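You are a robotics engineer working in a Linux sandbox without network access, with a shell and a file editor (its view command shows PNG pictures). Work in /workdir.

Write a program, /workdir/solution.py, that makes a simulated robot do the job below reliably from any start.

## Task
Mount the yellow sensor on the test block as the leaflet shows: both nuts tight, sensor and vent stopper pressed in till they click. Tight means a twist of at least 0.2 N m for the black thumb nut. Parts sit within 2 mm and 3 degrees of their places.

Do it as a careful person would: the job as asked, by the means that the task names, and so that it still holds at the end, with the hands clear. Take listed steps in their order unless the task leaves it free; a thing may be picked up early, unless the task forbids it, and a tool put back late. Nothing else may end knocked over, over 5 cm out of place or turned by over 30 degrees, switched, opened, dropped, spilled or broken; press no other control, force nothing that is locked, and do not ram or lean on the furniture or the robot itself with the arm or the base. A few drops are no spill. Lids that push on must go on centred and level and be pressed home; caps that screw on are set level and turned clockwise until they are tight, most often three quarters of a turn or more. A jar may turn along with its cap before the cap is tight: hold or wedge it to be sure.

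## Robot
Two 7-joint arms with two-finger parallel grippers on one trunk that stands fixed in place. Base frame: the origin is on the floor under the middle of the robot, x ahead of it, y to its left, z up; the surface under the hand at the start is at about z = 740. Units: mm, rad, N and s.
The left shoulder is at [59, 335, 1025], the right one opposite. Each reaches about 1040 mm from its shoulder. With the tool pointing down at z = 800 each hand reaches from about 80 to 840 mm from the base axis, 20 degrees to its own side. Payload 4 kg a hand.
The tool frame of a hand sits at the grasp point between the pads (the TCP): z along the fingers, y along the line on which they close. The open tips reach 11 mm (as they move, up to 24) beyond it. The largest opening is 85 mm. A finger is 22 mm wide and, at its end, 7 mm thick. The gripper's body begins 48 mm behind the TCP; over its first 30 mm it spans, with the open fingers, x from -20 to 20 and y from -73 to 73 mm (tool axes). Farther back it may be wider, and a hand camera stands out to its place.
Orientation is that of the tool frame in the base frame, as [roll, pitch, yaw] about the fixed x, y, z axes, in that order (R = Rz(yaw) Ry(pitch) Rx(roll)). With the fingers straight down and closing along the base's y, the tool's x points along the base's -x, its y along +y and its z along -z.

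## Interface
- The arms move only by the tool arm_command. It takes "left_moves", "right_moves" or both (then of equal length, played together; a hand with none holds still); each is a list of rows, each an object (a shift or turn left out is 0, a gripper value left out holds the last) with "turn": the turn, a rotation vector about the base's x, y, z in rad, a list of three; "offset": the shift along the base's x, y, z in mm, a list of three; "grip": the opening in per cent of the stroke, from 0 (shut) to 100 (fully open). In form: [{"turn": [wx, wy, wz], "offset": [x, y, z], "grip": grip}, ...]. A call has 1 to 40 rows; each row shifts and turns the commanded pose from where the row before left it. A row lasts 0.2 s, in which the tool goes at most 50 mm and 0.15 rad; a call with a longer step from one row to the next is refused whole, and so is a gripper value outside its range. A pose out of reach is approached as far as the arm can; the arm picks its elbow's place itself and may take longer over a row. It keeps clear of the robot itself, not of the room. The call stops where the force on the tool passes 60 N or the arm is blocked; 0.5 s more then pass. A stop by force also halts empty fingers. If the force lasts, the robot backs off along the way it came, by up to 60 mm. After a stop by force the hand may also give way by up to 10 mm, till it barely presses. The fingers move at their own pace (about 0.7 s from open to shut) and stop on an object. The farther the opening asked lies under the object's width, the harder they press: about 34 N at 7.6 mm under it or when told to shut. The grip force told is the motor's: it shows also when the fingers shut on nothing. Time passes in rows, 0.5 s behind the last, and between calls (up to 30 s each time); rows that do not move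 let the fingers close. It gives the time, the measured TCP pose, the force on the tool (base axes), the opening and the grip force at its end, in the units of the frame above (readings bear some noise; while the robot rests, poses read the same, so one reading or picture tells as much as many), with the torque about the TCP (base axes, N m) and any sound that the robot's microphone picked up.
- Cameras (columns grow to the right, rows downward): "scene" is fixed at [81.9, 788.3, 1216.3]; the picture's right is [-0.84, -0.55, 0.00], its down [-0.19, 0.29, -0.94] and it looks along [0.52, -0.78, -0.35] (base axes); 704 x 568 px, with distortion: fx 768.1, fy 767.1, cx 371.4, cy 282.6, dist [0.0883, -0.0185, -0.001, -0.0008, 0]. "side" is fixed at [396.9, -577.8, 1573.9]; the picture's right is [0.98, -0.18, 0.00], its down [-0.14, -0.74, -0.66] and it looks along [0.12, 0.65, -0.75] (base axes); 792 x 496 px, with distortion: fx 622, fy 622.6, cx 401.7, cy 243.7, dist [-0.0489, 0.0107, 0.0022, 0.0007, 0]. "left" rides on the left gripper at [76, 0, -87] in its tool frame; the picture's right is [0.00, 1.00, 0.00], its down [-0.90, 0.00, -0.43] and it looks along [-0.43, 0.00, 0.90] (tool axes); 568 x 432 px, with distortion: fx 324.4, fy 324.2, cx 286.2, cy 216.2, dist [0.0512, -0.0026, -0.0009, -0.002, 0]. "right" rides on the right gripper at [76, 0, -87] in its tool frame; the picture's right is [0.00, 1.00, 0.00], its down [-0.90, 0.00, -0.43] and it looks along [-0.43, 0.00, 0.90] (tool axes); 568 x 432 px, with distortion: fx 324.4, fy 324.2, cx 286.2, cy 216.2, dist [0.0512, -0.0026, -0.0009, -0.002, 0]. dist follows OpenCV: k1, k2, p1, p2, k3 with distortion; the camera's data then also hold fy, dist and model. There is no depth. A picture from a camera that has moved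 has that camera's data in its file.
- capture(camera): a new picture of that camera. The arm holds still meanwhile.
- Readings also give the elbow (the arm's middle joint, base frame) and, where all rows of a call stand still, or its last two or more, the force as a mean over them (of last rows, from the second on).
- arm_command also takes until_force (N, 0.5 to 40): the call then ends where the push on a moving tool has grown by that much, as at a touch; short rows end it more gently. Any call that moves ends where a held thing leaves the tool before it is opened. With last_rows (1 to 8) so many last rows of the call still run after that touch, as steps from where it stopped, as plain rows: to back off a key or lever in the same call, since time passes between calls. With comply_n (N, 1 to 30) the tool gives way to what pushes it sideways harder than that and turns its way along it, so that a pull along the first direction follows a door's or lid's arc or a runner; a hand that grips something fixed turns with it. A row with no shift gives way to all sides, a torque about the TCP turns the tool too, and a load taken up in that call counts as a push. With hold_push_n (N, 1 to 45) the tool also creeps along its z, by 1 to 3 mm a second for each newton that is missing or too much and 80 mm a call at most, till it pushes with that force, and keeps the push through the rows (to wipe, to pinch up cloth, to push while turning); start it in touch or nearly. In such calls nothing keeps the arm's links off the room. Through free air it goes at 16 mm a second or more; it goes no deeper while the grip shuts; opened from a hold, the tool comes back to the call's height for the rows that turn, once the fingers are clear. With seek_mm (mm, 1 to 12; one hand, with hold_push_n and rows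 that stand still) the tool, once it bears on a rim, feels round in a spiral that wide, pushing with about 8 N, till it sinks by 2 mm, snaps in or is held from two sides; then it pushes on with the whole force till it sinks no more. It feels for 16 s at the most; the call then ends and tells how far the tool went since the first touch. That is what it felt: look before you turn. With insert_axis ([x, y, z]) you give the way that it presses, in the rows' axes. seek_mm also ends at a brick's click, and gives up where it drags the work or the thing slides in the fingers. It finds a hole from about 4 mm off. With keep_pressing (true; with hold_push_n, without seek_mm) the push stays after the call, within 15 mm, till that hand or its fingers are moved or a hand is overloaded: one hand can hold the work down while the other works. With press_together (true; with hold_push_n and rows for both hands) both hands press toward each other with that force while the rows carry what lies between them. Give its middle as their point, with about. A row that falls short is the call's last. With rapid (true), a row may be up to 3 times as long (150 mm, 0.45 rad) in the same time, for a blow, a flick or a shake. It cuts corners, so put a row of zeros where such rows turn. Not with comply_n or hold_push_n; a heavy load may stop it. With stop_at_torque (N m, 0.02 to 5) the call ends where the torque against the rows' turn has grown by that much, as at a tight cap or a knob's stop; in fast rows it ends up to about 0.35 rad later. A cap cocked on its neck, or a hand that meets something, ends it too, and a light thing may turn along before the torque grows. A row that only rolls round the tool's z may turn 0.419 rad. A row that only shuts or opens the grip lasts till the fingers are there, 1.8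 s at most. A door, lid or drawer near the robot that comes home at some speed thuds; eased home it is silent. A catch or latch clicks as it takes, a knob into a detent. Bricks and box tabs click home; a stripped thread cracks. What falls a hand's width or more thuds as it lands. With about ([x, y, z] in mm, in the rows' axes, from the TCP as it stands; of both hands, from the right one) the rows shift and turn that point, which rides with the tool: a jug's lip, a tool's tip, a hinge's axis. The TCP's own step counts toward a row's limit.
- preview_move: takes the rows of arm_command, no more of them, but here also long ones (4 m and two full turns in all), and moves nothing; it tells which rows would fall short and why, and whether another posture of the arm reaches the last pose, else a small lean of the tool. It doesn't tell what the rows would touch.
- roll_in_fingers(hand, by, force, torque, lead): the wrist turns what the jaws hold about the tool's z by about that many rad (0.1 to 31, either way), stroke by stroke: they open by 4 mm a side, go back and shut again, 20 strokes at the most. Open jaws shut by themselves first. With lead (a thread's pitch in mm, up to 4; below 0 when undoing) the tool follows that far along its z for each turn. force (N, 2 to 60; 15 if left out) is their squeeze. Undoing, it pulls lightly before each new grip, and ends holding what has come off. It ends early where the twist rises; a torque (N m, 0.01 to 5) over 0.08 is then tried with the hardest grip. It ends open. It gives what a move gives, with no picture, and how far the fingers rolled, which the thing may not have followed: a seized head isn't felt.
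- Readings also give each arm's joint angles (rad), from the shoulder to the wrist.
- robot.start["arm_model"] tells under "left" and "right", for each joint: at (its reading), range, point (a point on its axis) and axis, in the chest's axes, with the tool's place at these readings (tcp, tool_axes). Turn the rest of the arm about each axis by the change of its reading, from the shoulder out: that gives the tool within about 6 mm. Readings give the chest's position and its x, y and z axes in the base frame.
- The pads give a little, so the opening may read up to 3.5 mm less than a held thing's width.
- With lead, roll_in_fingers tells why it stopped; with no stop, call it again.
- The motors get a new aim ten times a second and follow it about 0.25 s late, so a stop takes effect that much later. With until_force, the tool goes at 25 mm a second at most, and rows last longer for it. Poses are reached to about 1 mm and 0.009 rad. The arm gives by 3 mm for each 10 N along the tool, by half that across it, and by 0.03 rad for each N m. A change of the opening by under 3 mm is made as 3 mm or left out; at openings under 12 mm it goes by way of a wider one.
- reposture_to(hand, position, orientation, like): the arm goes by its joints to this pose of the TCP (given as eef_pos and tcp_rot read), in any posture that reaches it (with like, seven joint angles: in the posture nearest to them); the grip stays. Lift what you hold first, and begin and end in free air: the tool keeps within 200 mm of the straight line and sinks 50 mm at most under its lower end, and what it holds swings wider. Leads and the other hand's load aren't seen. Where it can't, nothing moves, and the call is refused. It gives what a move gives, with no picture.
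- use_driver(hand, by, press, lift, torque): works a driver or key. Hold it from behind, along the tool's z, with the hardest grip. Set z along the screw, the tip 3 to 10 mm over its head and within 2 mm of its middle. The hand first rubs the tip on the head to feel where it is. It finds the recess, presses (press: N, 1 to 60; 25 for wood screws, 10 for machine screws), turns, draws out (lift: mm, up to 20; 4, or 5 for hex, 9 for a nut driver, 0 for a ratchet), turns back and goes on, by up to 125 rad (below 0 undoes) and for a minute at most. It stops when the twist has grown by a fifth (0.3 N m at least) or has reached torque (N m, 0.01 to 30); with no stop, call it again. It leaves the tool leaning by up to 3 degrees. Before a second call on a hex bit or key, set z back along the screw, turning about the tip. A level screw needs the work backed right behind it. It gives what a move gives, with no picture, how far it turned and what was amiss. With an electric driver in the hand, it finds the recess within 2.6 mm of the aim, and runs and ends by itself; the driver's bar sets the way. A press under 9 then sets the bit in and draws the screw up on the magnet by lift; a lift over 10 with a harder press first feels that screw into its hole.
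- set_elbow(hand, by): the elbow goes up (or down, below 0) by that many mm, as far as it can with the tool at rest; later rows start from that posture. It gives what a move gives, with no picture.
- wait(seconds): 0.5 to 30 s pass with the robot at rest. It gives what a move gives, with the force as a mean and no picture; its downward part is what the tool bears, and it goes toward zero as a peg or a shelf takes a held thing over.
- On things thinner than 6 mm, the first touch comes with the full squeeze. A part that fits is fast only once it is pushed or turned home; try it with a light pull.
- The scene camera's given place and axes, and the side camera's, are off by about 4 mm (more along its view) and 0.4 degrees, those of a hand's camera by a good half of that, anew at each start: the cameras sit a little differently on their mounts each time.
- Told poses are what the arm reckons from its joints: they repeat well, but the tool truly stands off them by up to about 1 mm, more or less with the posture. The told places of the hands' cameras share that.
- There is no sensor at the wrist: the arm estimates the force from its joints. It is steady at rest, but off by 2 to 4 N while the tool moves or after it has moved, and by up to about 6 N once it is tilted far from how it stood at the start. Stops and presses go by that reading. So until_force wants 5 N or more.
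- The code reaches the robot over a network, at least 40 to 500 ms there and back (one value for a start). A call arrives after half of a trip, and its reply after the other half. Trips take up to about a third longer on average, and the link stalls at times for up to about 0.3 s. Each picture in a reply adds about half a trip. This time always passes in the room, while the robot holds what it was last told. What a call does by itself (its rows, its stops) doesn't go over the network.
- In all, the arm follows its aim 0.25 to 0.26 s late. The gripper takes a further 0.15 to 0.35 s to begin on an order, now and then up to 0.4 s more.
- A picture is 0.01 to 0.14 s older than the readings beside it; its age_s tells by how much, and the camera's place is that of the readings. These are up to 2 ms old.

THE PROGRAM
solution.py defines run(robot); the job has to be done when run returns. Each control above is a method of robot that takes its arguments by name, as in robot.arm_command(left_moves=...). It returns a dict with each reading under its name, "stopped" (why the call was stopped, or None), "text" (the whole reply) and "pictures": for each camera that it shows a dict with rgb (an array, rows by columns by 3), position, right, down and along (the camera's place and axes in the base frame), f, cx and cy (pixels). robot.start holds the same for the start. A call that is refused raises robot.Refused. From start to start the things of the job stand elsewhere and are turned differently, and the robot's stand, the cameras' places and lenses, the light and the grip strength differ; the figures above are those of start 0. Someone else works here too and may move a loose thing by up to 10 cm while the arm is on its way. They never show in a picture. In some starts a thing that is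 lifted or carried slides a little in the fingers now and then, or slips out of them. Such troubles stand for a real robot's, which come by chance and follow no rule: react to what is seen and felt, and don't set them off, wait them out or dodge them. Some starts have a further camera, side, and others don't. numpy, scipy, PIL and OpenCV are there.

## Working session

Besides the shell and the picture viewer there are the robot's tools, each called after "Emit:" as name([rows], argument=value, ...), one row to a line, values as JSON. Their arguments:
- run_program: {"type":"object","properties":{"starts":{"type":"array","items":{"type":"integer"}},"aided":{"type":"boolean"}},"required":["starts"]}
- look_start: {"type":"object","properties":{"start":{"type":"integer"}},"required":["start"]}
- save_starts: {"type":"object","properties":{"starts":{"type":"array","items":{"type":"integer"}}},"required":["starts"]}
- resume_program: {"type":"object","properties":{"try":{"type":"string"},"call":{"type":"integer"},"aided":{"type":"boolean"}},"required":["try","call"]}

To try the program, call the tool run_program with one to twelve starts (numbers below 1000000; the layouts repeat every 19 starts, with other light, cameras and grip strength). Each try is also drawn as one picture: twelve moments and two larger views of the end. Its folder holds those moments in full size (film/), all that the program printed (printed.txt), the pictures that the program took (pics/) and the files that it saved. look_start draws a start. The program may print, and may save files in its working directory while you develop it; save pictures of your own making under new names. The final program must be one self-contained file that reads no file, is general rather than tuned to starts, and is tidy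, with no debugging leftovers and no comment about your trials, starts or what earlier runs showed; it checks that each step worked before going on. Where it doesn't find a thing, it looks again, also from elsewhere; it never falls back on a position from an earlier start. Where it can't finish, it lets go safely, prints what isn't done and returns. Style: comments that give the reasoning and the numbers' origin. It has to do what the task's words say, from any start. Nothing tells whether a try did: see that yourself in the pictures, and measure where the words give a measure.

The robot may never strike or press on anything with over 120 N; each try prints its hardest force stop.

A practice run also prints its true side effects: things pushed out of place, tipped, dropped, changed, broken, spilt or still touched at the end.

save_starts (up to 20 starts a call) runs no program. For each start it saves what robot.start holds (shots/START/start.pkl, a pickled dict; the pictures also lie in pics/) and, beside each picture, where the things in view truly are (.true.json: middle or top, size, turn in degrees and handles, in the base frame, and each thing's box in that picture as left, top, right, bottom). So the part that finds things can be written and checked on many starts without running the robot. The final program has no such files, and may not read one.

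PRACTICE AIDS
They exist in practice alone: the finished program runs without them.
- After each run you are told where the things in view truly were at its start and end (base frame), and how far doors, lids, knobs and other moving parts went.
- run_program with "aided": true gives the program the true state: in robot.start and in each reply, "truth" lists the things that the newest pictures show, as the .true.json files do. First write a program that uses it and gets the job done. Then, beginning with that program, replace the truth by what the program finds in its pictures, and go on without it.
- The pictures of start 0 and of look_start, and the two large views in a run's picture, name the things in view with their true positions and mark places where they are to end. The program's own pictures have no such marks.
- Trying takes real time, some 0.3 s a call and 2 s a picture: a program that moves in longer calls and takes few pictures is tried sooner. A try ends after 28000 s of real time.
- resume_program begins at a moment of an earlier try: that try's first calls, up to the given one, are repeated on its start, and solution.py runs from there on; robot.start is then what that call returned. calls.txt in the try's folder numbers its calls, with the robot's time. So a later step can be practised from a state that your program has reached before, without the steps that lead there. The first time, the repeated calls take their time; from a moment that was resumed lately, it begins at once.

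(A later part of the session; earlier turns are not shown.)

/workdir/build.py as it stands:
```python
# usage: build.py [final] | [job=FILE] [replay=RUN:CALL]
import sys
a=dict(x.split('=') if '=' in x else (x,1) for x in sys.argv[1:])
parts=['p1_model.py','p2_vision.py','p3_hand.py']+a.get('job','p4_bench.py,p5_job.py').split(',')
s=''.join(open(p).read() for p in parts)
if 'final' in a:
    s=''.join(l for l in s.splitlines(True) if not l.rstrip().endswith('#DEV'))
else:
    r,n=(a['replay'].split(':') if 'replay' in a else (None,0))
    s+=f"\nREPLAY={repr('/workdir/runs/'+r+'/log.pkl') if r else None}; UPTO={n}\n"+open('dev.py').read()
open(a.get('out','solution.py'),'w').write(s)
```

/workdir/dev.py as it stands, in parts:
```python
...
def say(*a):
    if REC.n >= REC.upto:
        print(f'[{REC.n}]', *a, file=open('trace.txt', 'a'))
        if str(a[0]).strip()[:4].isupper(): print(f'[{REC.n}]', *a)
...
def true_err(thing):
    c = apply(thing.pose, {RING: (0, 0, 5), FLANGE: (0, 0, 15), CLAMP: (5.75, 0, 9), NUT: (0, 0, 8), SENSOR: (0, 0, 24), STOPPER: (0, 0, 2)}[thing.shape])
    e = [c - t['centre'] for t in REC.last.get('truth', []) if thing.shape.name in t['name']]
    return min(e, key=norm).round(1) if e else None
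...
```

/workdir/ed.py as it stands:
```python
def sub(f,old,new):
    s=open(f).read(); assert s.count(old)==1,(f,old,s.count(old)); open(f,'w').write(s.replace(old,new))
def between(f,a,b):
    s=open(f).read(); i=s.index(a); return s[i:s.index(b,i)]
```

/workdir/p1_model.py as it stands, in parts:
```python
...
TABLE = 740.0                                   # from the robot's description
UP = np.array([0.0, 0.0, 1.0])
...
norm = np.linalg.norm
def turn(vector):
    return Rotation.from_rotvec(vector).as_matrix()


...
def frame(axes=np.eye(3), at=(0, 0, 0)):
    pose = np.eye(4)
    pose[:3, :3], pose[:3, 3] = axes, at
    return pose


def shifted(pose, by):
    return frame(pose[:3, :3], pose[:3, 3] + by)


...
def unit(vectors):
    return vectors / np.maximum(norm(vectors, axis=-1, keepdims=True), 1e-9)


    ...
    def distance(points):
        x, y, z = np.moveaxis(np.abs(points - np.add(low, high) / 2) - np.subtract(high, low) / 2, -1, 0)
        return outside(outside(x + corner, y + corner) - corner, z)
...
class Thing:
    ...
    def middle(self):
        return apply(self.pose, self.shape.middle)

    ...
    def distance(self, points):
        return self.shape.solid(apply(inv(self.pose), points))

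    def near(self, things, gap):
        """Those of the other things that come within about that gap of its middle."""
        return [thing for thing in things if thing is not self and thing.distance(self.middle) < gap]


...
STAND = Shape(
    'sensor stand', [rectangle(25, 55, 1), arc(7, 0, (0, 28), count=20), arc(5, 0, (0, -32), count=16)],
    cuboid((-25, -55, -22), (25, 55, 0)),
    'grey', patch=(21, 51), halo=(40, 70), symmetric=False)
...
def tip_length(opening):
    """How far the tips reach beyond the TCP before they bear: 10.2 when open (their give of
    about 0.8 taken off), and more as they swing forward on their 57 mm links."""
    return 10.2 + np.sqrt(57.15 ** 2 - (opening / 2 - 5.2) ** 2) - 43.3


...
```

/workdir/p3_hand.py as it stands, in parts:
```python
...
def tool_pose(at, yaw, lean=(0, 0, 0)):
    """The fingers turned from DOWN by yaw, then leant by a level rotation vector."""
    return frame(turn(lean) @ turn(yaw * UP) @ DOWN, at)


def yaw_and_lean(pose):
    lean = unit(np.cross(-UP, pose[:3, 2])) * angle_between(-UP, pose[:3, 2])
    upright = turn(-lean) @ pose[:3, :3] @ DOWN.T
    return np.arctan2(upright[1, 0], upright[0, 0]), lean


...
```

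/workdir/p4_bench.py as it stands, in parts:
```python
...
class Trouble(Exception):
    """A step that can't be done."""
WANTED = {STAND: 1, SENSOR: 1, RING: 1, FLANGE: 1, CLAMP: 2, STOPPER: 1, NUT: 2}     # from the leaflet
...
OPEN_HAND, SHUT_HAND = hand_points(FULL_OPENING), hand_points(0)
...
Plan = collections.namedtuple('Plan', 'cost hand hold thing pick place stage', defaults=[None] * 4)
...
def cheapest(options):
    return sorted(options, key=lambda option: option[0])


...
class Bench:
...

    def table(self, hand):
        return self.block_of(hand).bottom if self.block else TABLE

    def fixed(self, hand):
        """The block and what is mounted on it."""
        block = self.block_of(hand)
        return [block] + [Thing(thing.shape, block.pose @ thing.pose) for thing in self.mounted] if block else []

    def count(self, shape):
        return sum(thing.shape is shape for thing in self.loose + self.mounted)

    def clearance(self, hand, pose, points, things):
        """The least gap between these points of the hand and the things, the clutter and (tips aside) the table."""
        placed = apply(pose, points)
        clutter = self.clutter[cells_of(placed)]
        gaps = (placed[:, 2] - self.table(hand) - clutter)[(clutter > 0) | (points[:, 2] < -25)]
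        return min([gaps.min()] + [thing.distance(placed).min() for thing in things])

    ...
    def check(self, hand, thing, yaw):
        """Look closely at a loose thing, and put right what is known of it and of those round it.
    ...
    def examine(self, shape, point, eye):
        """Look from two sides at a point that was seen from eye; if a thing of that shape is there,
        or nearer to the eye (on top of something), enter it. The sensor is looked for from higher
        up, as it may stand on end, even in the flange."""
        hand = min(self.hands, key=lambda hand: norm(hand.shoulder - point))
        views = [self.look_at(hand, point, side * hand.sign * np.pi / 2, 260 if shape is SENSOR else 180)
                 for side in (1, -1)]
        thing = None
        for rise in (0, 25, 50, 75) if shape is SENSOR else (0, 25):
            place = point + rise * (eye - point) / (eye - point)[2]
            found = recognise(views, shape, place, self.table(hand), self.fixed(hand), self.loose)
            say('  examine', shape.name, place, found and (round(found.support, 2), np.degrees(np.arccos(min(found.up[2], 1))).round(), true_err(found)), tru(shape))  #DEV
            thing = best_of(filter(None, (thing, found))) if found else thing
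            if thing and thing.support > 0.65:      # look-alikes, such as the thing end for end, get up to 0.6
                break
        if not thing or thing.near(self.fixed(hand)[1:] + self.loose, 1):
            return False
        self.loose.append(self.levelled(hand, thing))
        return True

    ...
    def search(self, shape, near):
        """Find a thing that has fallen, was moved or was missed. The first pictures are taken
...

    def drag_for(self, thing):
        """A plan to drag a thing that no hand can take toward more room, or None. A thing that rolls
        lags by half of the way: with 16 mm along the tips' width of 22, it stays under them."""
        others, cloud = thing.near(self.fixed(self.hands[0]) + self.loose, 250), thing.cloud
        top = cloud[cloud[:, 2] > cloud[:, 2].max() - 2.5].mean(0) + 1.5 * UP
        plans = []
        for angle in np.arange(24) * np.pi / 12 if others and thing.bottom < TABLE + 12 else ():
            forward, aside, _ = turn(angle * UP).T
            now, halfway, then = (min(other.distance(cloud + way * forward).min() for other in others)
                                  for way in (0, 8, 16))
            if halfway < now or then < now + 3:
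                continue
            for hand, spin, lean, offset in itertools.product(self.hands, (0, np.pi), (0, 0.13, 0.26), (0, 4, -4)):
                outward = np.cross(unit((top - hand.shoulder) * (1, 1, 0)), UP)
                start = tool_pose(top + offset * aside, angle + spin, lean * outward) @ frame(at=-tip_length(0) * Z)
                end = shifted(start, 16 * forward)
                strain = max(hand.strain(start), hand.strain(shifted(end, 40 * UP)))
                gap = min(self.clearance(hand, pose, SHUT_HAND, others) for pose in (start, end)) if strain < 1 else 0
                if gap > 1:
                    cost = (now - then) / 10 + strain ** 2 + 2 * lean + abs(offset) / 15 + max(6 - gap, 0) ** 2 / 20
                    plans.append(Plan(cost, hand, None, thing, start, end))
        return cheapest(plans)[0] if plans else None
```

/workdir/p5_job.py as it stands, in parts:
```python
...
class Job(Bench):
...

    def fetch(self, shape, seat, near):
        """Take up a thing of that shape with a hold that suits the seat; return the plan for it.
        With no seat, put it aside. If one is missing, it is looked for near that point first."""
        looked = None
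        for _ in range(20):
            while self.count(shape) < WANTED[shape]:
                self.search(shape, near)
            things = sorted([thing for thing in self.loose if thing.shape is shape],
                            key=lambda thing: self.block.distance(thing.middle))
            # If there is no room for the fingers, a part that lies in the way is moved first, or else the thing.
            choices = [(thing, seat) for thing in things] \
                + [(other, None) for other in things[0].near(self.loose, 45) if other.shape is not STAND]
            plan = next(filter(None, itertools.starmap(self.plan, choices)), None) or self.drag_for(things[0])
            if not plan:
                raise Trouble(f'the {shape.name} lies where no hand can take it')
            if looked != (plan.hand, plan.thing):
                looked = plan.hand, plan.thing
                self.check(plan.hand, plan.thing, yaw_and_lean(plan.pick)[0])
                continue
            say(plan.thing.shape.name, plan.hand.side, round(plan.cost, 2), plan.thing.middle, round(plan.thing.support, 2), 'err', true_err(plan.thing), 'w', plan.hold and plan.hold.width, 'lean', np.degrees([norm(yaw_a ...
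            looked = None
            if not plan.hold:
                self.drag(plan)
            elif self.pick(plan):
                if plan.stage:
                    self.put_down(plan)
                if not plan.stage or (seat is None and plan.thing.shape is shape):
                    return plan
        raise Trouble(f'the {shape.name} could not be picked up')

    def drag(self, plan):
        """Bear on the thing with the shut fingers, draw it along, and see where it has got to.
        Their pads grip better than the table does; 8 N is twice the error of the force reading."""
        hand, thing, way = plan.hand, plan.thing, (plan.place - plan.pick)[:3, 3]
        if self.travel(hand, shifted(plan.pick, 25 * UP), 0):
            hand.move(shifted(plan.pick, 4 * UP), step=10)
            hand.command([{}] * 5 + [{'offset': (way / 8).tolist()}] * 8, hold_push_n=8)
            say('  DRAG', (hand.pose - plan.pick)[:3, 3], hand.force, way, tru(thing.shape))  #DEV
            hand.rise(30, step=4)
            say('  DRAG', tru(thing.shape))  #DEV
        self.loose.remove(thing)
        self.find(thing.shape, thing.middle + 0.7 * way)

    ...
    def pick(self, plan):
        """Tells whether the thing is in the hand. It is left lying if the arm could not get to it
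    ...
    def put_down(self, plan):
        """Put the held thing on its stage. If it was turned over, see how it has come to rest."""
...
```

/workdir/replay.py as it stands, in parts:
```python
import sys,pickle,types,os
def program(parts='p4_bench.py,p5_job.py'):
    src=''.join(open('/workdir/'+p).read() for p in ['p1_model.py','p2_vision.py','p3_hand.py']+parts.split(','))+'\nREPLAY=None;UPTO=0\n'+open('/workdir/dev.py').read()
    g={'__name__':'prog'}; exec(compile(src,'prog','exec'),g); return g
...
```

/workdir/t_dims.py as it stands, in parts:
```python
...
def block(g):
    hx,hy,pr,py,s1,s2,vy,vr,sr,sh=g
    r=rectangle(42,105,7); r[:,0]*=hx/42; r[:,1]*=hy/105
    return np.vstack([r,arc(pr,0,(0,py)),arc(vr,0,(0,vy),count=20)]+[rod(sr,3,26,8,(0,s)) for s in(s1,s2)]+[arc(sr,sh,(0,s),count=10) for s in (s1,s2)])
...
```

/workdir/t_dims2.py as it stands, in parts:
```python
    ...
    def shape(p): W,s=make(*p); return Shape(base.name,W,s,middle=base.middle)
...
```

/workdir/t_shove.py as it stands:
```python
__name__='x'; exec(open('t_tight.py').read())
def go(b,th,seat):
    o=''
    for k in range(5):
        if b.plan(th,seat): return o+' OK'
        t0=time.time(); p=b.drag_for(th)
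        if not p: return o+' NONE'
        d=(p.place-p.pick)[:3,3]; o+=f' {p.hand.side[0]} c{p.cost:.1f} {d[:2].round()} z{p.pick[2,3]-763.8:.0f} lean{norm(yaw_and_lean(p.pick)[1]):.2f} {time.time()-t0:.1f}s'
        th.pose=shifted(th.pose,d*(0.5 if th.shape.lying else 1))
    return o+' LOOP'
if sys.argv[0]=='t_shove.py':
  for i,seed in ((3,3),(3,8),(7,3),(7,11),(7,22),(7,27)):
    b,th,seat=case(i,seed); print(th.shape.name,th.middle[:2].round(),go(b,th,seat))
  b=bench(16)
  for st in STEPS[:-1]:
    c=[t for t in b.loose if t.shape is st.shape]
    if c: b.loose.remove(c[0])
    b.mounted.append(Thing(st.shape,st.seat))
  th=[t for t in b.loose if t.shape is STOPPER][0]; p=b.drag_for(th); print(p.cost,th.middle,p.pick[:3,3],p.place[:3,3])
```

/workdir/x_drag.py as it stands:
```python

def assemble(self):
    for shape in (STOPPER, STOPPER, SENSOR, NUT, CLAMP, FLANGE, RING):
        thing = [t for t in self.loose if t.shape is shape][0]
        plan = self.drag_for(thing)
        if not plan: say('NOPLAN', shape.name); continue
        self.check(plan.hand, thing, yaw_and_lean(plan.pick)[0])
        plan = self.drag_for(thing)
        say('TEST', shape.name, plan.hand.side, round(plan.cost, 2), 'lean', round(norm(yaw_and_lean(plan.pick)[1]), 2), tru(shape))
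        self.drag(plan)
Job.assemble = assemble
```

Emit:
run_program(starts=[54,4], aided=true)

```text
start 54: the program ran to its end; ended at 448 s after 190 calls; force stops 0; side effects: none; picture: runs/057_start54/film.png
truly, at the start (base frame, mm): centring ring middle [688.0, 396.0, 745.0], turned -123.0 degrees; adapter flange middle [687.0, 70.0, 755.0], turned 89.0 degrees; claw clamp middle [672.0, -293.0, 749.0], turned -73.0 degrees; claw clamp middle [468.0, -232.0, 749.0], turned 26.0 degrees; black thumb nut middle [657.0, -214.0, 748.0], turned -21.0 degrees; black thumb nut middle [678.0, -113.0, 748.0], turned 174.0 degrees; yellow sensor middle [376.0, 277.0, 756.0], turned -17.0 degrees; vent stopper middle [518.0, 174.0, 749.0], turned -113.0 degrees
truly, at the end (base frame, mm): centring ring middle [684.0, 404.0, 745.0], turned -123.0 degrees; adapter flange middle [703.0, 68.0, 755.0], turned 89.0 degrees; claw clamp middle [672.0, -293.0, 749.0], turned -73.0 degrees; claw clamp middle [458.0, -242.0, 749.0], turned 26.0 degrees; black thumb nut middle [657.0, -214.0, 748.0], turned -21.0 degrees; black thumb nut middle [693.0, -120.0, 748.0], turned 174.0 degrees; yellow sensor middle [363.0, 284.0, 756.0], turned 72.0 degrees; vent stopper middle [506.0, 178.0, 749.0], turned 159.0 degrees; silver end plate middle [430.0, -610.0, 755.0], turned -90.0 degrees; red scrap tray middle [610.0, 560.0, 754.0], turned -90.0 degrees; black middle plate middle [430.0, -730.0, 745.0], turned -90.0 degrees; thin stator middle [530.0, -730.0, 749.0], turned -90.0 degrees; thick stator middle [630.0, -730.0, 753.0], turned -90.0 degrees
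[65] TEST vent stopper left -1.57 lean 0.0 (518,174,749 y-113 t91)
[69]   DRAG [-13.77   2.14  -2.46] [2.3 3.5 5.4] [-16.   0.   0.] (512,176,749 y160 t91)
[72]   DRAG (512,176,749 y160 t91)
[84] TEST vent stopper left -1.6 lean 0.0 (512,176,749 y160 t91)
[88]   DRAG [-12.52   3.05  -2.11] [2.1 4.5 7.2] [-16.   0.   0.] (506,179,749 y159 t91)
[91]   DRAG (506,178,749 y159 t91)
[105] TEST yellow sensor right -1.41 lean 0.0 (376,277,756 y-17 t90)
[109]   DRAG [-12.2    9.3    0.02] [ 1.3 -2.4  9.5] [-13.86   8.     0.  ] (363,284,756 y72 t90)
[112]   DRAG (363,284,756 y72 t90)
[125] TEST thumb nut right -1.55 lean 0.0 (657,-214,748 y-21 t0) (678,-113,748 y174 t0)
[129]   DRAG [13.03 -4.79 -0.63] [-4.8 -0.1 11.4] [13.86 -8.    0.  ] (657,-214,748 y-21 t0) (693,-117,748 y174 t0)
[132]   DRAG (657,-214,748 y-21 t0) (693,-120,748 y174 t0)
[141] TEST claw clamp right -1.32 lean 0.0 (672,-293,749 y-73 t0) (468,-232,749 y26 t0)
[145]   DRAG [-8.   -7.92 -2.1 ] [ 3.1  2.6 10.1] [-11.31 -11.31   0.  ] (672,-293,749 y-73 t0) (460,-241,749 y26 t0)
[148]   DRAG (672,-293,749 y-73 t0) (458,-242,749 y26 t0)
[159] TEST adapter flange left -1.34 lean 0.13 (687,70,755 y89 t0)
[163]   DRAG [17.23 -3.18  2.88] [-2.  -0.6  6.5] [16.  0.  0.] (703,68,755 y89 t0)
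[166]   DRAG (703,68,755 y89 t0)
[175] TEST centring ring left -1.6 lean 0.0 (688,396,745 y-123 t0)
[179]   DRAG [  1.08  10.83 -10.97] [-1.  -5.9  9. ] [ 0. 16.  0.] (686,399,745 y-125 t0)
[182]   DRAG (684,404,745 y-123 t0)
cpu 131 calls 190

start 4: the program ran to its end; ended at 419 s after 192 calls; force stops 0; side effects: none; picture: runs/057_start4/film.png
truly, at the start (base frame, mm): centring ring middle [452.0, 69.0, 745.0], turned 10.0 degrees; adapter flange middle [699.0, 71.0, 755.0], turned -57.0 degrees; claw clamp middle [775.0, 92.0, 749.0], turned 89.0 degrees; claw clamp middle [580.0, -109.0, 749.0], turned -29.0 degrees; black thumb nut middle [767.0, -290.0, 748.0], turned -98.0 degrees; black thumb nut middle [747.0, -40.0, 748.0], turned -29.0 degrees; yellow sensor middle [585.0, 336.0, 756.0], turned 62.0 degrees; vent stopper middle [761.0, 172.0, 749.0], turned 103.0 degrees; sensor stand middle [720.0, 190.0, 751.0], turned -90.0 degrees
truly, at the end (base frame, mm): centring ring middle [435.0, 68.0, 745.0], turned 9.0 degrees; adapter flange middle [715.0, 75.0, 755.0], turned -57.0 degrees; claw clamp middle [789.0, 84.0, 749.0], turned 89.0 degrees; claw clamp middle [580.0, -109.0, 749.0], turned -29.0 degrees; black thumb nut middle [767.0, -290.0, 748.0], turned -98.0 degrees; black thumb nut middle [693.0, 15.0, 748.0], turned -20.0 degrees; yellow sensor middle [597.0, 345.0, 756.0], turned -28.0 degrees; vent stopper middle [780.0, 175.0, 749.0], turned 12.0 degrees; silver end plate middle [430.0, -610.0, 755.0], turned -90.0 degrees; red scrap tray middle [610.0, 560.0, 754.0], turned -90.0 degrees; black middle plate middle [430.0, -730.0, 745.0], turned -90.0 degrees; thin stator middle [530.0, -730.0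, 749.0], turned -90.0 degrees; thick stator middle [630.0, -730.0, 753.0], turned -90.0 degrees
[58] TEST vent stopper left -1.04 lean 0.13 (761,172,749 y103 t91)
[62]   DRAG [19.91  3.39 -0.91] [-1.6  4.7  8.5] [16.  0.  0.] (771,174,749 y13 t90)
[65]   DRAG (774,174,749 y13 t91)
[77] TEST vent stopper left -1.08 lean 0.26 (774,174,749 y13 t91)
[81]   DRAG [21.93  3.48  0.13] [-0.1  5.5  6.1] [16.  0.  0.] (784,176,749 y17 t88)
[84]   DRAG (780,175,749 y12 t91)
[96] TEST yellow sensor left -1.6 lean 0.0 (585,336,756 y62 t90)
[100]   DRAG [ 1.28 12.13  0.63] [-1.  -2.8  7.8] [ 0. 16.  0.] (589,347,756 y152 t90)
[103]   DRAG (597,345,756 y-28 t90)
[114] TEST thumb nut right -1.07 lean 0.26 (767,-290,748 y-98 t0) (747,-40,748 y-29 t0)
[118]   DRAG [ 14.97  -6.49 -16.07] [-4.3  3.2  6.3] [  8.   -13.86   0.  ] (767,-290,748 y-98 t0) (693,15,748 y-20 t0)
[121]   DRAG (767,-290,748 y-98 t0) (693,15,748 y-20 t0)
[141] TEST claw clamp left -0.95 lean 0.26 (775,92,749 y89 t0) (580,-109,749 y-29 t0)
[145]   DRAG [17.   -9.3   1.11] [-3.5 -0.2  5.7] [13.86 -8.    0.  ] (790,83,749 y89 t0) (580,-109,749 y-29 t0)
[148]   DRAG (789,84,749 y89 t0) (580,-109,749 y-29 t0)
[159] TEST adapter flange left -1.21 lean 0.13 (699,71,755 y-57 t0)
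[163]   DRAG [16.48  0.79  1.85] [-2.8 -0.6  8. ] [15.45  4.14  0.  ] (715,72,755 y-57 t0)
[166]   DRAG (715,75,755 y-57 t0)
[175] TEST centring ring left -1.6 lean 0.0 (452,69,745 y10 t0)
[179]   DRAG [-12.05  -1.68  -7.05] [ 2.2 -0.4  7.1] [-16.   0.   0.] (440,68,746 y10 t3)
[182]   DRAG (435,68,745 y9 t0)
cpu 128 calls 192
```

```bash
cd /workdir; python3 - <<'E'
from ed import *
s=open('p4_bench.py').read(); s=s[:s.index("\n    def drag_for")]
s+='''
    def drag_for(self, thing):
        """A plan to drag a thing on the table toward more room, or None if that can't be done or it
        has the 20 mm that a finger needs. A thing that rolls lags by half of the way: with 16 mm
        along the tips' width of 22, it stays under them."""
        others, cloud = thing.near(self.fixed(self.hands[0]) + self.loose, 250), thing.cloud
        top = cloud[cloud[:, 2] > cloud[:, 2].max() - 2.5].mean(0) + 1.5 * UP
        plans = []
        for angle in np.arange(24 if thing.bottom < TABLE + 12 else 0) * np.pi / 12:
            forward, aside, _ = turn(angle * UP).T
            now, halfway, then = (min([other.distance(cloud + way * forward).min() for other in others], default=np.inf)
                                  for way in (0, 8, 16))
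            if now > min(20, halfway, then - 3):
                continue
            for hand, spin, lean, offset in itertools.product(self.hands, (0, np.pi), (0, 0.13, 0.26), (0, 4, -4)):
                # Leaning tips bear with their near edge, so they are set 5 farther out.
                out = unit((top - hand.shoulder) * (1, 1, 0))
                start = tool_pose(top + offset * aside + 5 * np.sign(lean) * out, angle + spin,
                                  lean * np.cross(out, UP)) @ frame(at=-tip_length(0) * Z)
                end = shifted(start, 16 * forward)
                strain = max(hand.strain(start), hand.strain(shifted(end, 40 * UP)))
                gap = min(self.clearance(hand, pose, SHUT_HAND, others) for pose in (start, end)) if strain < 1 else 0
                if gap > 1:
                    cost = (now - then) / 10 + strain ** 2 + 2 * lean + abs(offset) / 15 + max(6 - gap, 0) ** 2 / 20
                    plans.append(Plan(cost, hand, None, thing, start, end))
        return cheapest(plans)[0] if plans else None
'''
open('p4_bench.py','w').write(s)
s=open('p5_job.py').read()
a=s.index("        looked = None\n        for _ in range(20):"); b=s.index("    def drag(self, plan):")
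print(s[a:b])
E
```

```text
        looked = None
        for _ in range(20):
            while self.count(shape) < WANTED[shape]:
                self.search(shape, near)
            things = sorted([thing for thing in self.loose if thing.shape is shape],
                            key=lambda thing: self.block.distance(thing.middle))
            # If there is no room for the fingers, a part that lies in the way is moved first, or else the thing.
            choices = [(thing, seat) for thing in things] \
                + [(other, None) for other in things[0].near(self.loose, 45) if other.shape is not STAND]
            plan = next(filter(None, itertools.starmap(self.plan, choices)), None) or self.drag_for(things[0])
            if not plan:
                raise Trouble(f'the {shape.name} lies where no hand can take it')
            if looked != (plan.hand, plan.thing):
                looked = plan.hand, plan.thing
                self.check(plan.hand, plan.thing, yaw_and_lean(plan.pick)[0])
                continue
            say(plan.thing.shape.name, plan.hand.side, round(plan.cost, 2), plan.thing.middle, round(plan.thing.support, 2), 'err', true_err(plan.thing), 'w', plan.hold and plan.hold.width, 'lean', np.degrees([norm(yaw_and_lean(p)[1]) for p in (plan.pick, plan.place)]).round(), 'stage', plan.stage and (plan.stage.middle[:2], plan.stage.way.handlings))  #DEV
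            looked = None
            if not plan.hold:
                self.drag(plan)
            elif self.pick(plan):
                if plan.stage:
                    self.put_down(plan)
                if not plan.stage or (seat is None and plan.thing.shape is shape):
                    return plan
        raise Trouble(f'the {shape.name} could not be picked up')
```

```bash
cd /workdir; python3 - <<'E'
from ed import *
s=open('p5_job.py').read()
a=s.index("    def fetch(self, shape, seat, near):"); b=s.index("    def drag(self, plan):")
s=s[:a]+'''    def choose(self, shape, seat, missed):
        """Which thing of that shape to deal with, and a plan for it if there is one. If the fingers
        have no room or have just missed it, a part that lies in its way is moved, or it is dragged out."""
        things = sorted([thing for thing in self.loose if thing.shape is shape],
                        key=lambda thing: self.block.distance(thing.middle))
        choices = [(thing, seat) for thing in things] \\
            + [(other, None) for other in things[0].near(self.loose, 45) if other.shape is not STAND]
        plan = next(filter(None, itertools.starmap(self.plan, choices)), None)
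        if missed or not plan:
            plan = self.drag_for(things[0]) or plan
        return plan.thing if plan else things[0], plan

    def fetch(self, shape, seat, near):
        """Take up a thing of that shape with a hold that suits the seat; return the plan for it.
        With no seat, put it aside. If one is missing, it is looked for near that point first."""
        looked, missed = set(), False
        for _ in range(30):
            while self.count(shape) < WANTED[shape]:
                self.search(shape, near)
            thing, plan = self.choose(shape, seat, missed)
            hand = plan.hand if plan else self.hand_by(thing.middle)
            if (hand, thing) not in looked:
                looked.add((hand, thing))
                self.check(hand, thing, yaw_and_lean(plan.pick)[0] if plan else 0)
                continue
            if not plan:
                raise Trouble(f'the {shape.name} lies where no hand can take it')
            say(plan.thing.shape.name, plan.hand.side, round(plan.cost, 2), plan.thing.middle, round(plan.thing.support, 2), 'err', true_err(plan.thing), 'w', plan.hold and plan.hold.width, 'lean', np.degrees([norm(yaw_and_lean(p)[1]) for p in (plan.pick, plan.place)]).round(), 'stage', plan.stage and (plan.stage.middle[:2], plan.stage.way.handlings))  #DEV
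            looked, missed = set(), False
            if not plan.hold:
                self.drag(plan)
            elif not self.pick(plan):
                missed = True
            elif not plan.stage:
                return plan
            else:
                self.put_down(plan)
                if seat is None and thing.shape is shape:
                    return plan
        raise Trouble(f'the {shape.name} could not be picked up')

'''+s[b:]
open('p5_job.py','w').write(s)
sub('p4_bench.py',"""        hand = min(self.hands, key=lambda hand: norm(hand.shoulder - point))
        views""","""        hand = self.hand_by(point)
        views""")
sub('p4_bench.py',"""    def table(self, hand):""","""    def hand_by(self, point):
        return min(self.hands, key=lambda hand: norm(hand.shoulder - point))

    def table(self, hand):""")
E
python3 t_shove.py; python3 build.py
```

```text
claw clamp [703.  26.]  l c-0.8 [ 11. -11.] z19 lean0.13 0.4s OK
claw clamp [767. 151.]  l c-1.1 [16.  0.] z19 lean0.26 0.3s OK
vent stopper [715.  21.]  l c-0.9 [  0. -16.] z19 lean0.13 0.8s OK
vent stopper [644. -64.]  r c-0.6 [ 11. -11.] z19 lean0.00 0.4s OK
vent stopper [766.  73.]  l c-0.8 [  0. -16.] z19 lean0.26 0.3s OK
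vent stopper [567. 130.]  r c-1.1 [-16.   0.] z19 lean0.13 0.9s OK
-1.5616003406382533 [515.66 168.48 749.  ] [516.48 170.41 783.26] [500.48 170.41 783.26]
```

Emit:
run_program(starts=[54,73], aided=true)

```text
start 54: the program ran to its end; ended at 1052 s after 396 calls; force stops 0; side effects: none; picture: runs/058_start54/film.png
truly, at the start (base frame, mm): centring ring middle [688.0, 396.0, 745.0], turned -123.0 degrees; adapter flange middle [687.0, 70.0, 755.0], turned 89.0 degrees; claw clamp middle [672.0, -293.0, 749.0], turned -73.0 degrees; claw clamp middle [468.0, -232.0, 749.0], turned 26.0 degrees; black thumb nut middle [657.0, -214.0, 748.0], turned -21.0 degrees; black thumb nut middle [678.0, -113.0, 748.0], turned 174.0 degrees; yellow sensor middle [376.0, 277.0, 756.0], turned -17.0 degrees; vent stopper middle [518.0, 174.0, 749.0], turned -113.0 degrees
truly, at the end (base frame, mm): centring ring middle [580.0, 80.0, 776.0], turned -154.0 degrees; adapter flange middle [580.0, 80.0, 793.0], turned 90.0 degrees; claw clamp middle [580.0, 45.0, 783.0], turned -91.0 degrees; claw clamp middle [580.0, 116.0, 783.0], turned 90.0 degrees; black thumb nut middle [580.0, 38.0, 800.0], turned -43.0 degrees; black thumb nut middle [580.0, 122.0, 800.0], turned 167.0 degrees; yellow sensor middle [580.0, 80.0, 832.0], turned 74.0 degrees; vent stopper middle [580.0, -12.0, 776.0], turned -37.0 degrees; silver end plate middle [430.0, -610.0, 755.0], turned -90.0 degrees; red scrap tray middle [610.0, 560.0, 754.0], turned -90.0 degrees; black middle plate middle [430.0, -730.0, 745.0], turned -90.0 degrees; thin stator middle [530.0, -730.0, 749.0], turned -90.0 degrees; thick stator middle [630.0, -730.0, 753.0], turned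 -90.0 degrees
cpu 51 calls 396

start 73: the program ran to its end; ended at 1076 s after 405 calls; force stops 0; side effects: none; picture: runs/058_start73/film.png
truly, at the start (base frame, mm): centring ring middle [687.0, 396.0, 745.0], turned -123.0 degrees; adapter flange middle [687.0, 70.0, 755.0], turned 89.0 degrees; claw clamp middle [672.0, -292.0, 749.0], turned -73.0 degrees; claw clamp middle [468.0, -232.0, 749.0], turned 26.0 degrees; black thumb nut middle [657.0, -214.0, 748.0], turned -21.0 degrees; black thumb nut middle [678.0, -112.0, 748.0], turned 174.0 degrees; yellow sensor middle [376.0, 277.0, 756.0], turned -17.0 degrees; vent stopper middle [518.0, 174.0, 749.0], turned -113.0 degrees; sensor stand middle [720.0, 190.0, 751.0], turned -90.0 degrees
truly, at the end (base frame, mm): centring ring middle [580.0, 80.0, 776.0], turned -142.0 degrees; adapter flange middle [580.0, 80.0, 793.0], turned 93.0 degrees; claw clamp middle [579.0, 44.0, 783.0], turned -90.0 degrees; claw clamp middle [579.0, 116.0, 783.0], turned 90.0 degrees; black thumb nut middle [580.0, 38.0, 800.0], turned -43.0 degrees; black thumb nut middle [580.0, 122.0, 800.0], turned 166.0 degrees; yellow sensor middle [580.0, 80.0, 832.0], turned 75.0 degrees; vent stopper middle [580.0, -12.0, 776.0], turned -119.0 degrees; silver end plate middle [430.0, -610.0, 755.0], turned -90.0 degrees; red scrap tray middle [610.0, 560.0, 754.0], turned -90.0 degrees; black middle plate middle [430.0, -730.0, 745.0], turned -90.0 degrees; thin stator middle [530.0, -730.0, 749.0], turned -90.0 degrees; thick stator middle [630.0, -730.0, 753.0], turned -90.0 degrees
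cpu 61 calls 405
```

```bash
cd /workdir; for s in 54 73; do grep -A30 "vent stopper" runs/058_start$s/trace.txt | cut -c1-200 | head -30; echo; done
```

```text
[340]   flip vent stopper 0.64 0.43
[340]   refit vent stopper 0.64 [-3.98  2.51 -0.01]
[348]   flip vent stopper 0.58 0.41
[348] vent stopper right 7.48 [516.17 169.08 750.22] 0.58 err [0.6 0.6 1.2] w 28 lean [30. 30.] stage (array([410.,  80.]), 0)
[355]   grip 27.9 17.5
[359]   in hand 0.74 0.75 0.75 [-0.46  0.    0.04] [-0.1  0.  -0. ] true [0.7 0.8 1.3] (410,73,773 y101 t91)
[369]   flip vent stopper 0.61 0.43
[369]   refit vent stopper 0.61 [ 3.12 -0.16  0.01]
[369] vent stopper right 1.6 [413.12  79.84 750.19] 0.61 err [1.3 0.8 1.2] w 17.8 lean [30. 60.] stage None
[374]   grip 17.7 18.1
[378]   in hand 0.75 0.75 0.87 [-0.62 -0.02 -0.07] [-0.   2.1  0. ] true [0.5 0.8 1.5] (580,-13,799 y-37 t2)
[380]   lowered [-0.21 -0.85 -0.26] [-1.9  0.9  3.4]
[385]   sits 0.81 [-0.07 -0.53  0.52] [-0.6  -0.35 -0.  ] (580,-12,777 y-37 t0)
[389]   press 10 None [0.43 0.05 0.53] [-5.4 -1.3 10.2] (580,-12,777 y-37 t1)
[390]   press 24 snap [-0.17 -0.05 -0.47] [-8.8 -6.2 24.1] (580,-12,776 y-37 t0)
[394]   sits 0.79 [-0.1  -0.19  0.15] [-0.46  0.19 -0.  ] (580,-12,776 y-37 t0)

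[50] survey [] ['vent stopper']
[61]   examine vent stopper [515. 170. 750.] (0.68, np.float64(90.0), array([-0.6,  0.3,  0.5])) (518,174,749 y-113 t91)
[64] centring ring left 0.86 [686.47 396.77 747.8 ] 0.72 err [-0.5  0.8  0.8] w 50.6 lean [0. 0.] stage None
[69]   grip 50.4 17.1
[73]   in hand 0.7 0.71 0.71 [ 0.5  -0.02  0.55] [ 0.  -0.2 -0. ] true [-0.9  0.5  1.5] (581,79,790 y-142 t0)
[77]   lowered [ 0.58 -0.    1.11] [-0.6  0.7 11.9]
[84]   sits 0.79 [ 0.14 -0.56 -0.2 ] [-0.27 -0.22  0.  ] (580,80,776 y-142 t0)
[87] adapter flange left 0.05 [686.06  69.98 746.83] 0.8 err [-0.9 -0.   0.8] w 22.8 lean [0. 0.] stage None
[92]   grip 22.0 18.3
[96]   in hand 0.83 0.83 0.84 [-0.33 -0.03  0.  ] [ 0.   0.3 -0. ] true [-0.6  0.3  1.2] (579,80,808 y92 t0)
[98]   lowered [-0.12 -0.22 -0.29] [-1.9  0.3  4.3]
[99]   in hand 0.8 0.8 0.81 [-0.05  0.    0.02] [-0.   0.1 -0. ] true [-0.7  0.4  0.7] (580,80,793 y92 t0)
[99]   centre [ 0.11 -0.08 -0.  ] [-0.11 -0.09 -0.04]
[104]   sits 0.69 [ 0.24 -0.04  0.1 ] [ 0.18 -0.1   0.  ] (580,80,793 y92 t0)
[107] claw clamp left 0.39 [ 467.91 -231.48  752.79] 0.85 err [-0.8  0.2  0.8] w 30 lean [0. 0.] stage None
[112]   grip 30.1 21.4
[116]   in hand 0.8 0.8 0.83 [-0.29 -0.    0.45] [ 0.  -1.3  0. ] true [-0.7  0.6  0.6] (672,-292,749 y-73 t0) (580,116,825 y90 t0)
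[118]   lowered [ 0.24 -0.35 -2.36] [1.1 0.1 0.7]
[119]   in hand 0.72 0.72 0.71 [-0.04  0.02  0.13] [ 0.  -0.5  0. ] true [-0.4  0.4  0.3] (672,-292,749 y-73 t0) (580,116,799 y90 t0)
[123]   dropped 0.7 0.1 (672,-292,749 y-73 t0) (580,116,783 y91 t0)
[131]   sits 0.95 [ 0.46 -0.57 -0.07] [-0.13 -0.28  0.08] (672,-292,749 y-73 t0) (579,116,783 y90 t0)
[134]   sits 0.84 [ 0.21  0.38 -0.33] [ 0.02 -0.06  0.  ] (580,80,793 y92 t0)
[139] claw clamp right 0.03 [ 672.14 -294.13  751.55] 0.87 err [-0.1 -1.4 -0.5] w 30 lean [0. 0.] stage None
[144]   grip 30.1 21.3
[148]   in hand 0.76 0.77 0.89 [ 0.1  -0.05  0.72] [-0.   2.2 -0. ] true [ 0.4 -1.4 -0.5] (579,44,824 y-90 t3) (579,116,783 y90 t0)
[150]   lowered [-0.37 -0.61 -2.18] [-0.9  0.6  0.6]
[151]   in hand 0.81 0.81 0.81 [ 0.08  0.01 -0.04] [0.  0.1 0. ] true [-0.2 -1.2 -0.9] (580,44,799 y-90 t1) (579,116,783 y90 t0)
[155]   dropped 0.7 0.0 (579,44,783 y-89 t0) (579,116,783 y90 t0)
[163]   sits 0.96 [-0.09  0.63 -0.42] [-0.03 -0.01 -0.12] (579,44,783 y-90 t0) (579,116,783 y90 t0)
[166]   sits 0.73 [0.17 0.07 0.1 ] [ 0.13  0.21 -0.  ] (580,80,793 y92 t0)
```

```bash
cd /workdir; cat > x_missed.py <<'E'

# test of the dragging: each kind of thing counts as missed until it was dragged once
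_choose, _drag, _dragged = Job.choose, Job.drag, set()
def choose(self, shape, seat, missed): return _choose(self, shape, seat, missed or shape not in _dragged)
def drag(self, plan): _dragged.add(plan.thing.shape); return _drag(self, plan)
Job.choose, Job.drag = choose, drag
E
python3 build.py job=p4_bench.py,p5_job.py,x_missed.py
```

```text
(no output)
```

Emit:
run_program(starts=[92,77,80,83,84,86], aided=true)

```text
start 92: the program ran to its end; ended at 1168 s after 433 calls; force stops 0; side effects: none; picture: runs/059_start92/film.png
truly, at the start (base frame, mm): centring ring middle [687.0, 396.0, 745.0], turned -123.0 degrees; adapter flange middle [687.0, 70.0, 755.0], turned 89.0 degrees; claw clamp middle [672.0, -292.0, 749.0], turned -73.0 degrees; claw clamp middle [468.0, -232.0, 749.0], turned 26.0 degrees; black thumb nut middle [657.0, -214.0, 748.0], turned -21.0 degrees; black thumb nut middle [678.0, -112.0, 748.0], turned 174.0 degrees; yellow sensor middle [376.0, 277.0, 756.0], turned -17.0 degrees; vent stopper middle [518.0, 174.0, 749.0], turned -113.0 degrees; sensor stand middle [720.0, 190.0, 751.0], turned -90.0 degrees; red scrap tray middle [610.0, 560.0, 754.0], turned -90.0 degrees
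truly, at the end (base frame, mm): centring ring middle [581.0, 80.0, 776.0], turned -138.0 degrees; adapter flange middle [580.0, 80.0, 793.0], turned 95.0 degrees; claw clamp middle [580.0, 44.0, 783.0], turned -90.0 degrees; claw clamp middle [580.0, 117.0, 783.0], turned 91.0 degrees; black thumb nut middle [580.0, 38.0, 800.0], turned -33.0 degrees; black thumb nut middle [580.0, 122.0, 800.0], turned 166.0 degrees; yellow sensor middle [580.0, 80.0, 832.0], turned 75.0 degrees; vent stopper middle [580.0, -12.0, 776.0], turned -89.0 degrees; silver end plate middle [430.0, -610.0, 755.0], turned -90.0 degrees; red scrap tray middle [610.0, 560.0, 754.0], turned -90.0 degrees; black middle plate middle [430.0, -730.0, 745.0], turned -90.0 degrees; thin stator middle [530.0, -730.0, 749.0], turned -90.0 degrees; thick stator middle [630.0, -730.0, 753.0], turned -90.0 degrees
[89]   DRAG [16.62 -1.74  2.21] [-2.4  0.   9.1] [16.  0.  0.] (703,69,755 y90 t0)
[92]   DRAG (703,69,755 y90 t0)
[372]   DRAG [-13.46   2.71  -2.39] [3.2 3.8 8.5] [-16.   0.   0.] (512,177,749 y160 t91)
[375]   DRAG (512,177,749 y160 t91)
cpu 82 calls 433

start 77: the program ran to its end; ended at 1113 s after 442 calls; force stops 0; side effects: none; picture: runs/059_start77/film.png
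truly, at the start (base frame, mm): centring ring middle [598.0, 299.0, 745.0], turned 165.0 degrees; adapter flange middle [521.0, 110.0, 755.0], turned 71.0 degrees; claw clamp middle [790.0, -56.0, 749.0], turned 123.0 degrees; claw clamp middle [536.0, -226.0, 749.0], turned -44.0 degrees; black thumb nut middle [544.0, 19.0, 748.0], turned 21.0 degrees; black thumb nut middle [704.0, -223.0, 748.0], turned -175.0 degrees; yellow sensor middle [684.0, 322.0, 756.0], turned 61.0 degrees; vent stopper middle [674.0, 360.0, 749.0], turned 86.0 degrees; sensor stand middle [770.0, 190.0, 751.0], turned -90.0 degrees; red scrap tray middle [660.0, 560.0, 754.0], turned -90.0 degrees
truly, at the end (base frame, mm): centring ring middle [630.0, 79.0, 776.0], turned 149.0 degrees; adapter flange middle [630.0, 80.0, 793.0], turned 71.0 degrees; claw clamp middle [630.0, 116.0, 783.0], turned 91.0 degrees; claw clamp middle [630.0, 44.0, 783.0], turned -90.0 degrees; black thumb nut middle [630.0, 122.0, 800.0], turned 5.0 degrees; black thumb nut middle [630.0, 38.0, 800.0], turned 179.0 degrees; yellow sensor middle [630.0, 80.0, 832.0], turned -6.0 degrees; vent stopper middle [630.0, -12.0, 776.0], turned 28.0 degrees; silver end plate middle [480.0, -610.0, 755.0], turned -90.0 degrees; black middle plate middle [480.0, -730.0, 745.0], turned -90.0 degrees; red scrap tray middle [660.0, 560.0, 754.0], turned -90.0 degrees; thin stator middle [580.0, -730.0, 749.0], turned -90.0 degrees
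[329]   DRAG [  0.11 -14.26   0.54] [-0.5  3.4  6.6] [  0. -16.   0.] (686,312,756 y61 t90)
[332]   DRAG (687,313,756 y61 t90)
cpu 54 calls 442

start 80: the program ran to its end; ended at 1241 s after 521 calls; force stops 0; side effects: none; picture: runs/059_start80/film.png
truly, at the start (base frame, mm): centring ring middle [452.0, 69.0, 745.0], turned 10.0 degrees; adapter flange middle [699.0, 71.0, 755.0], turned -57.0 degrees; claw clamp middle [775.0, 92.0, 749.0], turned 89.0 degrees; claw clamp middle [580.0, -109.0, 749.0], turned -29.0 degrees; black thumb nut middle [767.0, -290.0, 748.0], turned -98.0 degrees; black thumb nut middle [747.0, -40.0, 748.0], turned -29.0 degrees; yellow sensor middle [585.0, 336.0, 756.0], turned 62.0 degrees; vent stopper middle [761.0, 172.0, 749.0], turned 103.0 degrees; sensor stand middle [720.0, 190.0, 751.0], turned -90.0 degrees
truly, at the end (base frame, mm): centring ring middle [581.0, 80.0, 776.0], turned 9.0 degrees; adapter flange middle [580.0, 80.0, 793.0], turned -62.0 degrees; claw clamp middle [579.0, 44.0, 783.0], turned -90.0 degrees; claw clamp middle [580.0, 116.0, 783.0], turned 90.0 degrees; black thumb nut middle [580.0, 38.0, 800.0], turned -159.0 degrees; black thumb nut middle [580.0, 122.0, 800.0], turned -122.0 degrees; yellow sensor middle [580.0, 80.0, 832.0], turned -120.0 degrees; vent stopper middle [580.0, -12.0, 776.0], turned -43.0 degrees; silver end plate middle [430.0, -610.0, 755.0], turned -90.0 degrees; red scrap tray middle [610.0, 560.0, 754.0], turned -90.0 degrees; black middle plate middle [430.0, -730.0, 745.0], turned -90.0 degrees; thin stator middle [530.0, -730.0, 749.0], turned -90.0 degrees; thick stator middle [630.0, -730.0, 753.0], turned -90.0 degrees
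[78]   DRAG [14.23 -8.18  0.86] [-4.8  0.4  8.4] [13.86 -8.    0.  ] (712,64,755 y-57 t0)
[81]   DRAG (712,64,755 y-57 t0)
[194]   PICK FAILED True 33.3 [ 0.4  -0.67 -1.  ] (767,-290,748 y-98 t0) (701,-11,748 y-27 t0)
[312] DROPPED thumb nut [ 127. -250.   -8.] (733,-241,752 y180 t90) (580,122,800 y-122 t0)
[460]   DRAG [19.18  2.21 -1.66] [-0.2  1.3  6.7] [16.  0.  0.] (771,174,749 y10 t85)
[463]   DRAG (772,176,749 y14 t91)
cpu 94 calls 521

start 83: the program ran to its end; ended at 1128 s after 417 calls; force stops 0; side effects: none; picture: runs/059_start83/film.png
truly, at the start (base frame, mm): centring ring middle [590.0, 167.0, 745.0], turned 175.0 degrees; adapter flange middle [480.0, 67.0, 755.0], turned -51.0 degrees; claw clamp middle [431.0, -180.0, 749.0], turned 63.0 degrees; claw clamp middle [378.0, -332.0, 749.0], turned 10.0 degrees; black thumb nut middle [666.0, -169.0, 748.0], turned 77.0 degrees; black thumb nut middle [621.0, -348.0, 748.0], turned -4.0 degrees; yellow sensor middle [674.0, 98.0, 756.0], turned -125.0 degrees; vent stopper middle [789.0, -98.0, 749.0], turned -174.0 degrees; sensor stand middle [720.0, -10.0, 751.0], turned -90.0 degrees; red scrap tray middle [610.0, 360.0, 754.0], turned -90.0 degrees; sensor leaflet middle [917.0, -183.0, 873.0], turned -92.0 degrees
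truly, at the end (base frame, mm): centring ring middle [580.0, -120.0, 776.0], turned 147.0 degrees; adapter flange middle [580.0, -120.0, 793.0], turned -80.0 degrees; claw clamp middle [579.0, -84.0, 783.0], turned 90.0 degrees; claw clamp middle [579.0, -156.0, 783.0], turned -90.0 degrees; black thumb nut middle [580.0, -78.0, 800.0], turned 32.0 degrees; black thumb nut middle [580.0, -162.0, 800.0], turned -22.0 degrees; yellow sensor middle [580.0, -120.0, 832.0], turned 75.0 degrees; vent stopper middle [580.0, -212.0, 776.0], turned -166.0 degrees; red scrap tray middle [610.0, 360.0, 754.0], turned -90.0 degrees; new filter element middle [600.0, 720.0, 768.0], turned -90.0 degrees; silver end plate middle [430.0, -810.0, 755.0], turned -90.0 degrees
[186]   DRAG [  4.9  -12.08  -0.89] [-0.6  5.9  8.8] [  4.14 -15.45   0.  ] (671,-181,748 y77 t0) (621,-348,748 y-4 t0)
[189]   DRAG (670,-184,748 y77 t0) (621,-348,748 y-4 t0)
cpu 55 calls 417

start 84: the program ran to its end; ended at 1180 s after 426 calls; force stops 0; side effects: none; picture: runs/059_start84/film.png
truly, at the start (base frame, mm): centring ring middle [633.0, 76.0, 745.0], turned -32.0 degrees; adapter flange middle [392.0, -75.0, 755.0], turned 51.0 degrees; claw clamp middle [586.0, -263.0, 749.0], turned 163.0 degrees; claw clamp middle [633.0, -351.0, 749.0], turned -137.0 degrees; black thumb nut middle [698.0, -104.0, 748.0], turned 37.0 degrees; black thumb nut middle [733.0, -263.0, 748.0], turned 70.0 degrees; yellow sensor middle [538.0, 179.0, 756.0], turned -121.0 degrees; vent stopper middle [680.0, 182.0, 749.0], turned -11.0 degrees; red scrap tray middle [610.0, 410.0, 754.0], turned -90.0 degrees; sensor stand middle [720.0, 40.0, 751.0], turned -90.0 degrees
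truly, at the end (base frame, mm): centring ring middle [580.0, -70.0, 776.0], turned -56.0 degrees; adapter flange middle [580.0, -70.0, 793.0], turned 70.0 degrees; claw clamp middle [581.0, -34.0, 783.0], turned 90.0 degrees; claw clamp middle [580.0, -106.0, 783.0], turned -91.0 degrees; black thumb nut middle [580.0, -28.0, 800.0], turned -2.0 degrees; black thumb nut middle [580.0, -112.0, 800.0], turned 52.0 degrees; yellow sensor middle [580.0, -70.0, 832.0], turned 60.0 degrees; vent stopper middle [580.0, -162.0, 776.0], turned -154.0 degrees; red scrap tray middle [610.0, 410.0, 754.0], turned -90.0 degrees; silver end plate middle [430.0, -760.0, 755.0], turned -90.0 degrees
[55]   DRAG [ -0.32  12.23 -11.59] [-0.8 -2.8  6.7] [ 0. 16.  0.] (630,81,745 y-32 t0)
[58]   DRAG (628,84,745 y-34 t0)
cpu 52 calls 426

start 86: the program ran to its end; ended at 1009 s after 409 calls; force stops 0; side effects: none; picture: runs/059_start86/film.png
truly, at the start (base frame, mm): centring ring middle [434.0, -46.0, 745.0], turned -161.0 degrees; adapter flange middle [461.0, 231.0, 755.0], turned -172.0 degrees; claw clamp middle [454.0, 52.0, 749.0], turned 65.0 degrees; claw clamp middle [705.0, 90.0, 749.0], turned 150.0 degrees; black thumb nut middle [451.0, 120.0, 748.0], turned -122.0 degrees; black thumb nut middle [731.0, -153.0, 748.0], turned -98.0 degrees; yellow sensor middle [574.0, 240.0, 756.0], turned 74.0 degrees; vent stopper middle [647.0, 160.0, 749.0], turned -166.0 degrees; sensor stand middle [693.0, 216.0, 751.0], turned -97.0 degrees; red scrap tray middle [610.0, 510.0, 754.0], turned -90.0 degrees
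truly, at the end (base frame, mm): centring ring middle [581.0, 30.0, 776.0], turned -160.0 degrees; adapter flange middle [581.0, 30.0, 793.0], turned 174.0 degrees; claw clamp middle [579.0, -6.0, 783.0], turned -90.0 degrees; claw clamp middle [580.0, 65.0, 783.0], turned 89.0 degrees; black thumb nut middle [580.0, 72.0, 800.0], turned -158.0 degrees; black thumb nut middle [580.0, -12.0, 800.0], turned -131.0 degrees; yellow sensor middle [581.0, 30.0, 832.0], turned -119.0 degrees; vent stopper middle [580.0, -62.0, 776.0], turned 0.0 degrees; silver end plate middle [430.0, -660.0, 755.0], turned -90.0 degrees; red scrap tray middle [610.0, 510.0, 754.0], turned -90.0 degrees; black middle plate middle [430.0, -780.0, 745.0], turned -90.0 degrees; thin stator middle [530.0, -780.0, 749.0], turned -90.0 degrees
[346]   DRAG [-5.27 13.19 -2.48] [4.6 0.1 7.4] [-11.31  11.31   0.  ] (645,166,749 y107 t91)
[349]   DRAG (644,166,749 y107 t91)
cpu 61 calls 409
```

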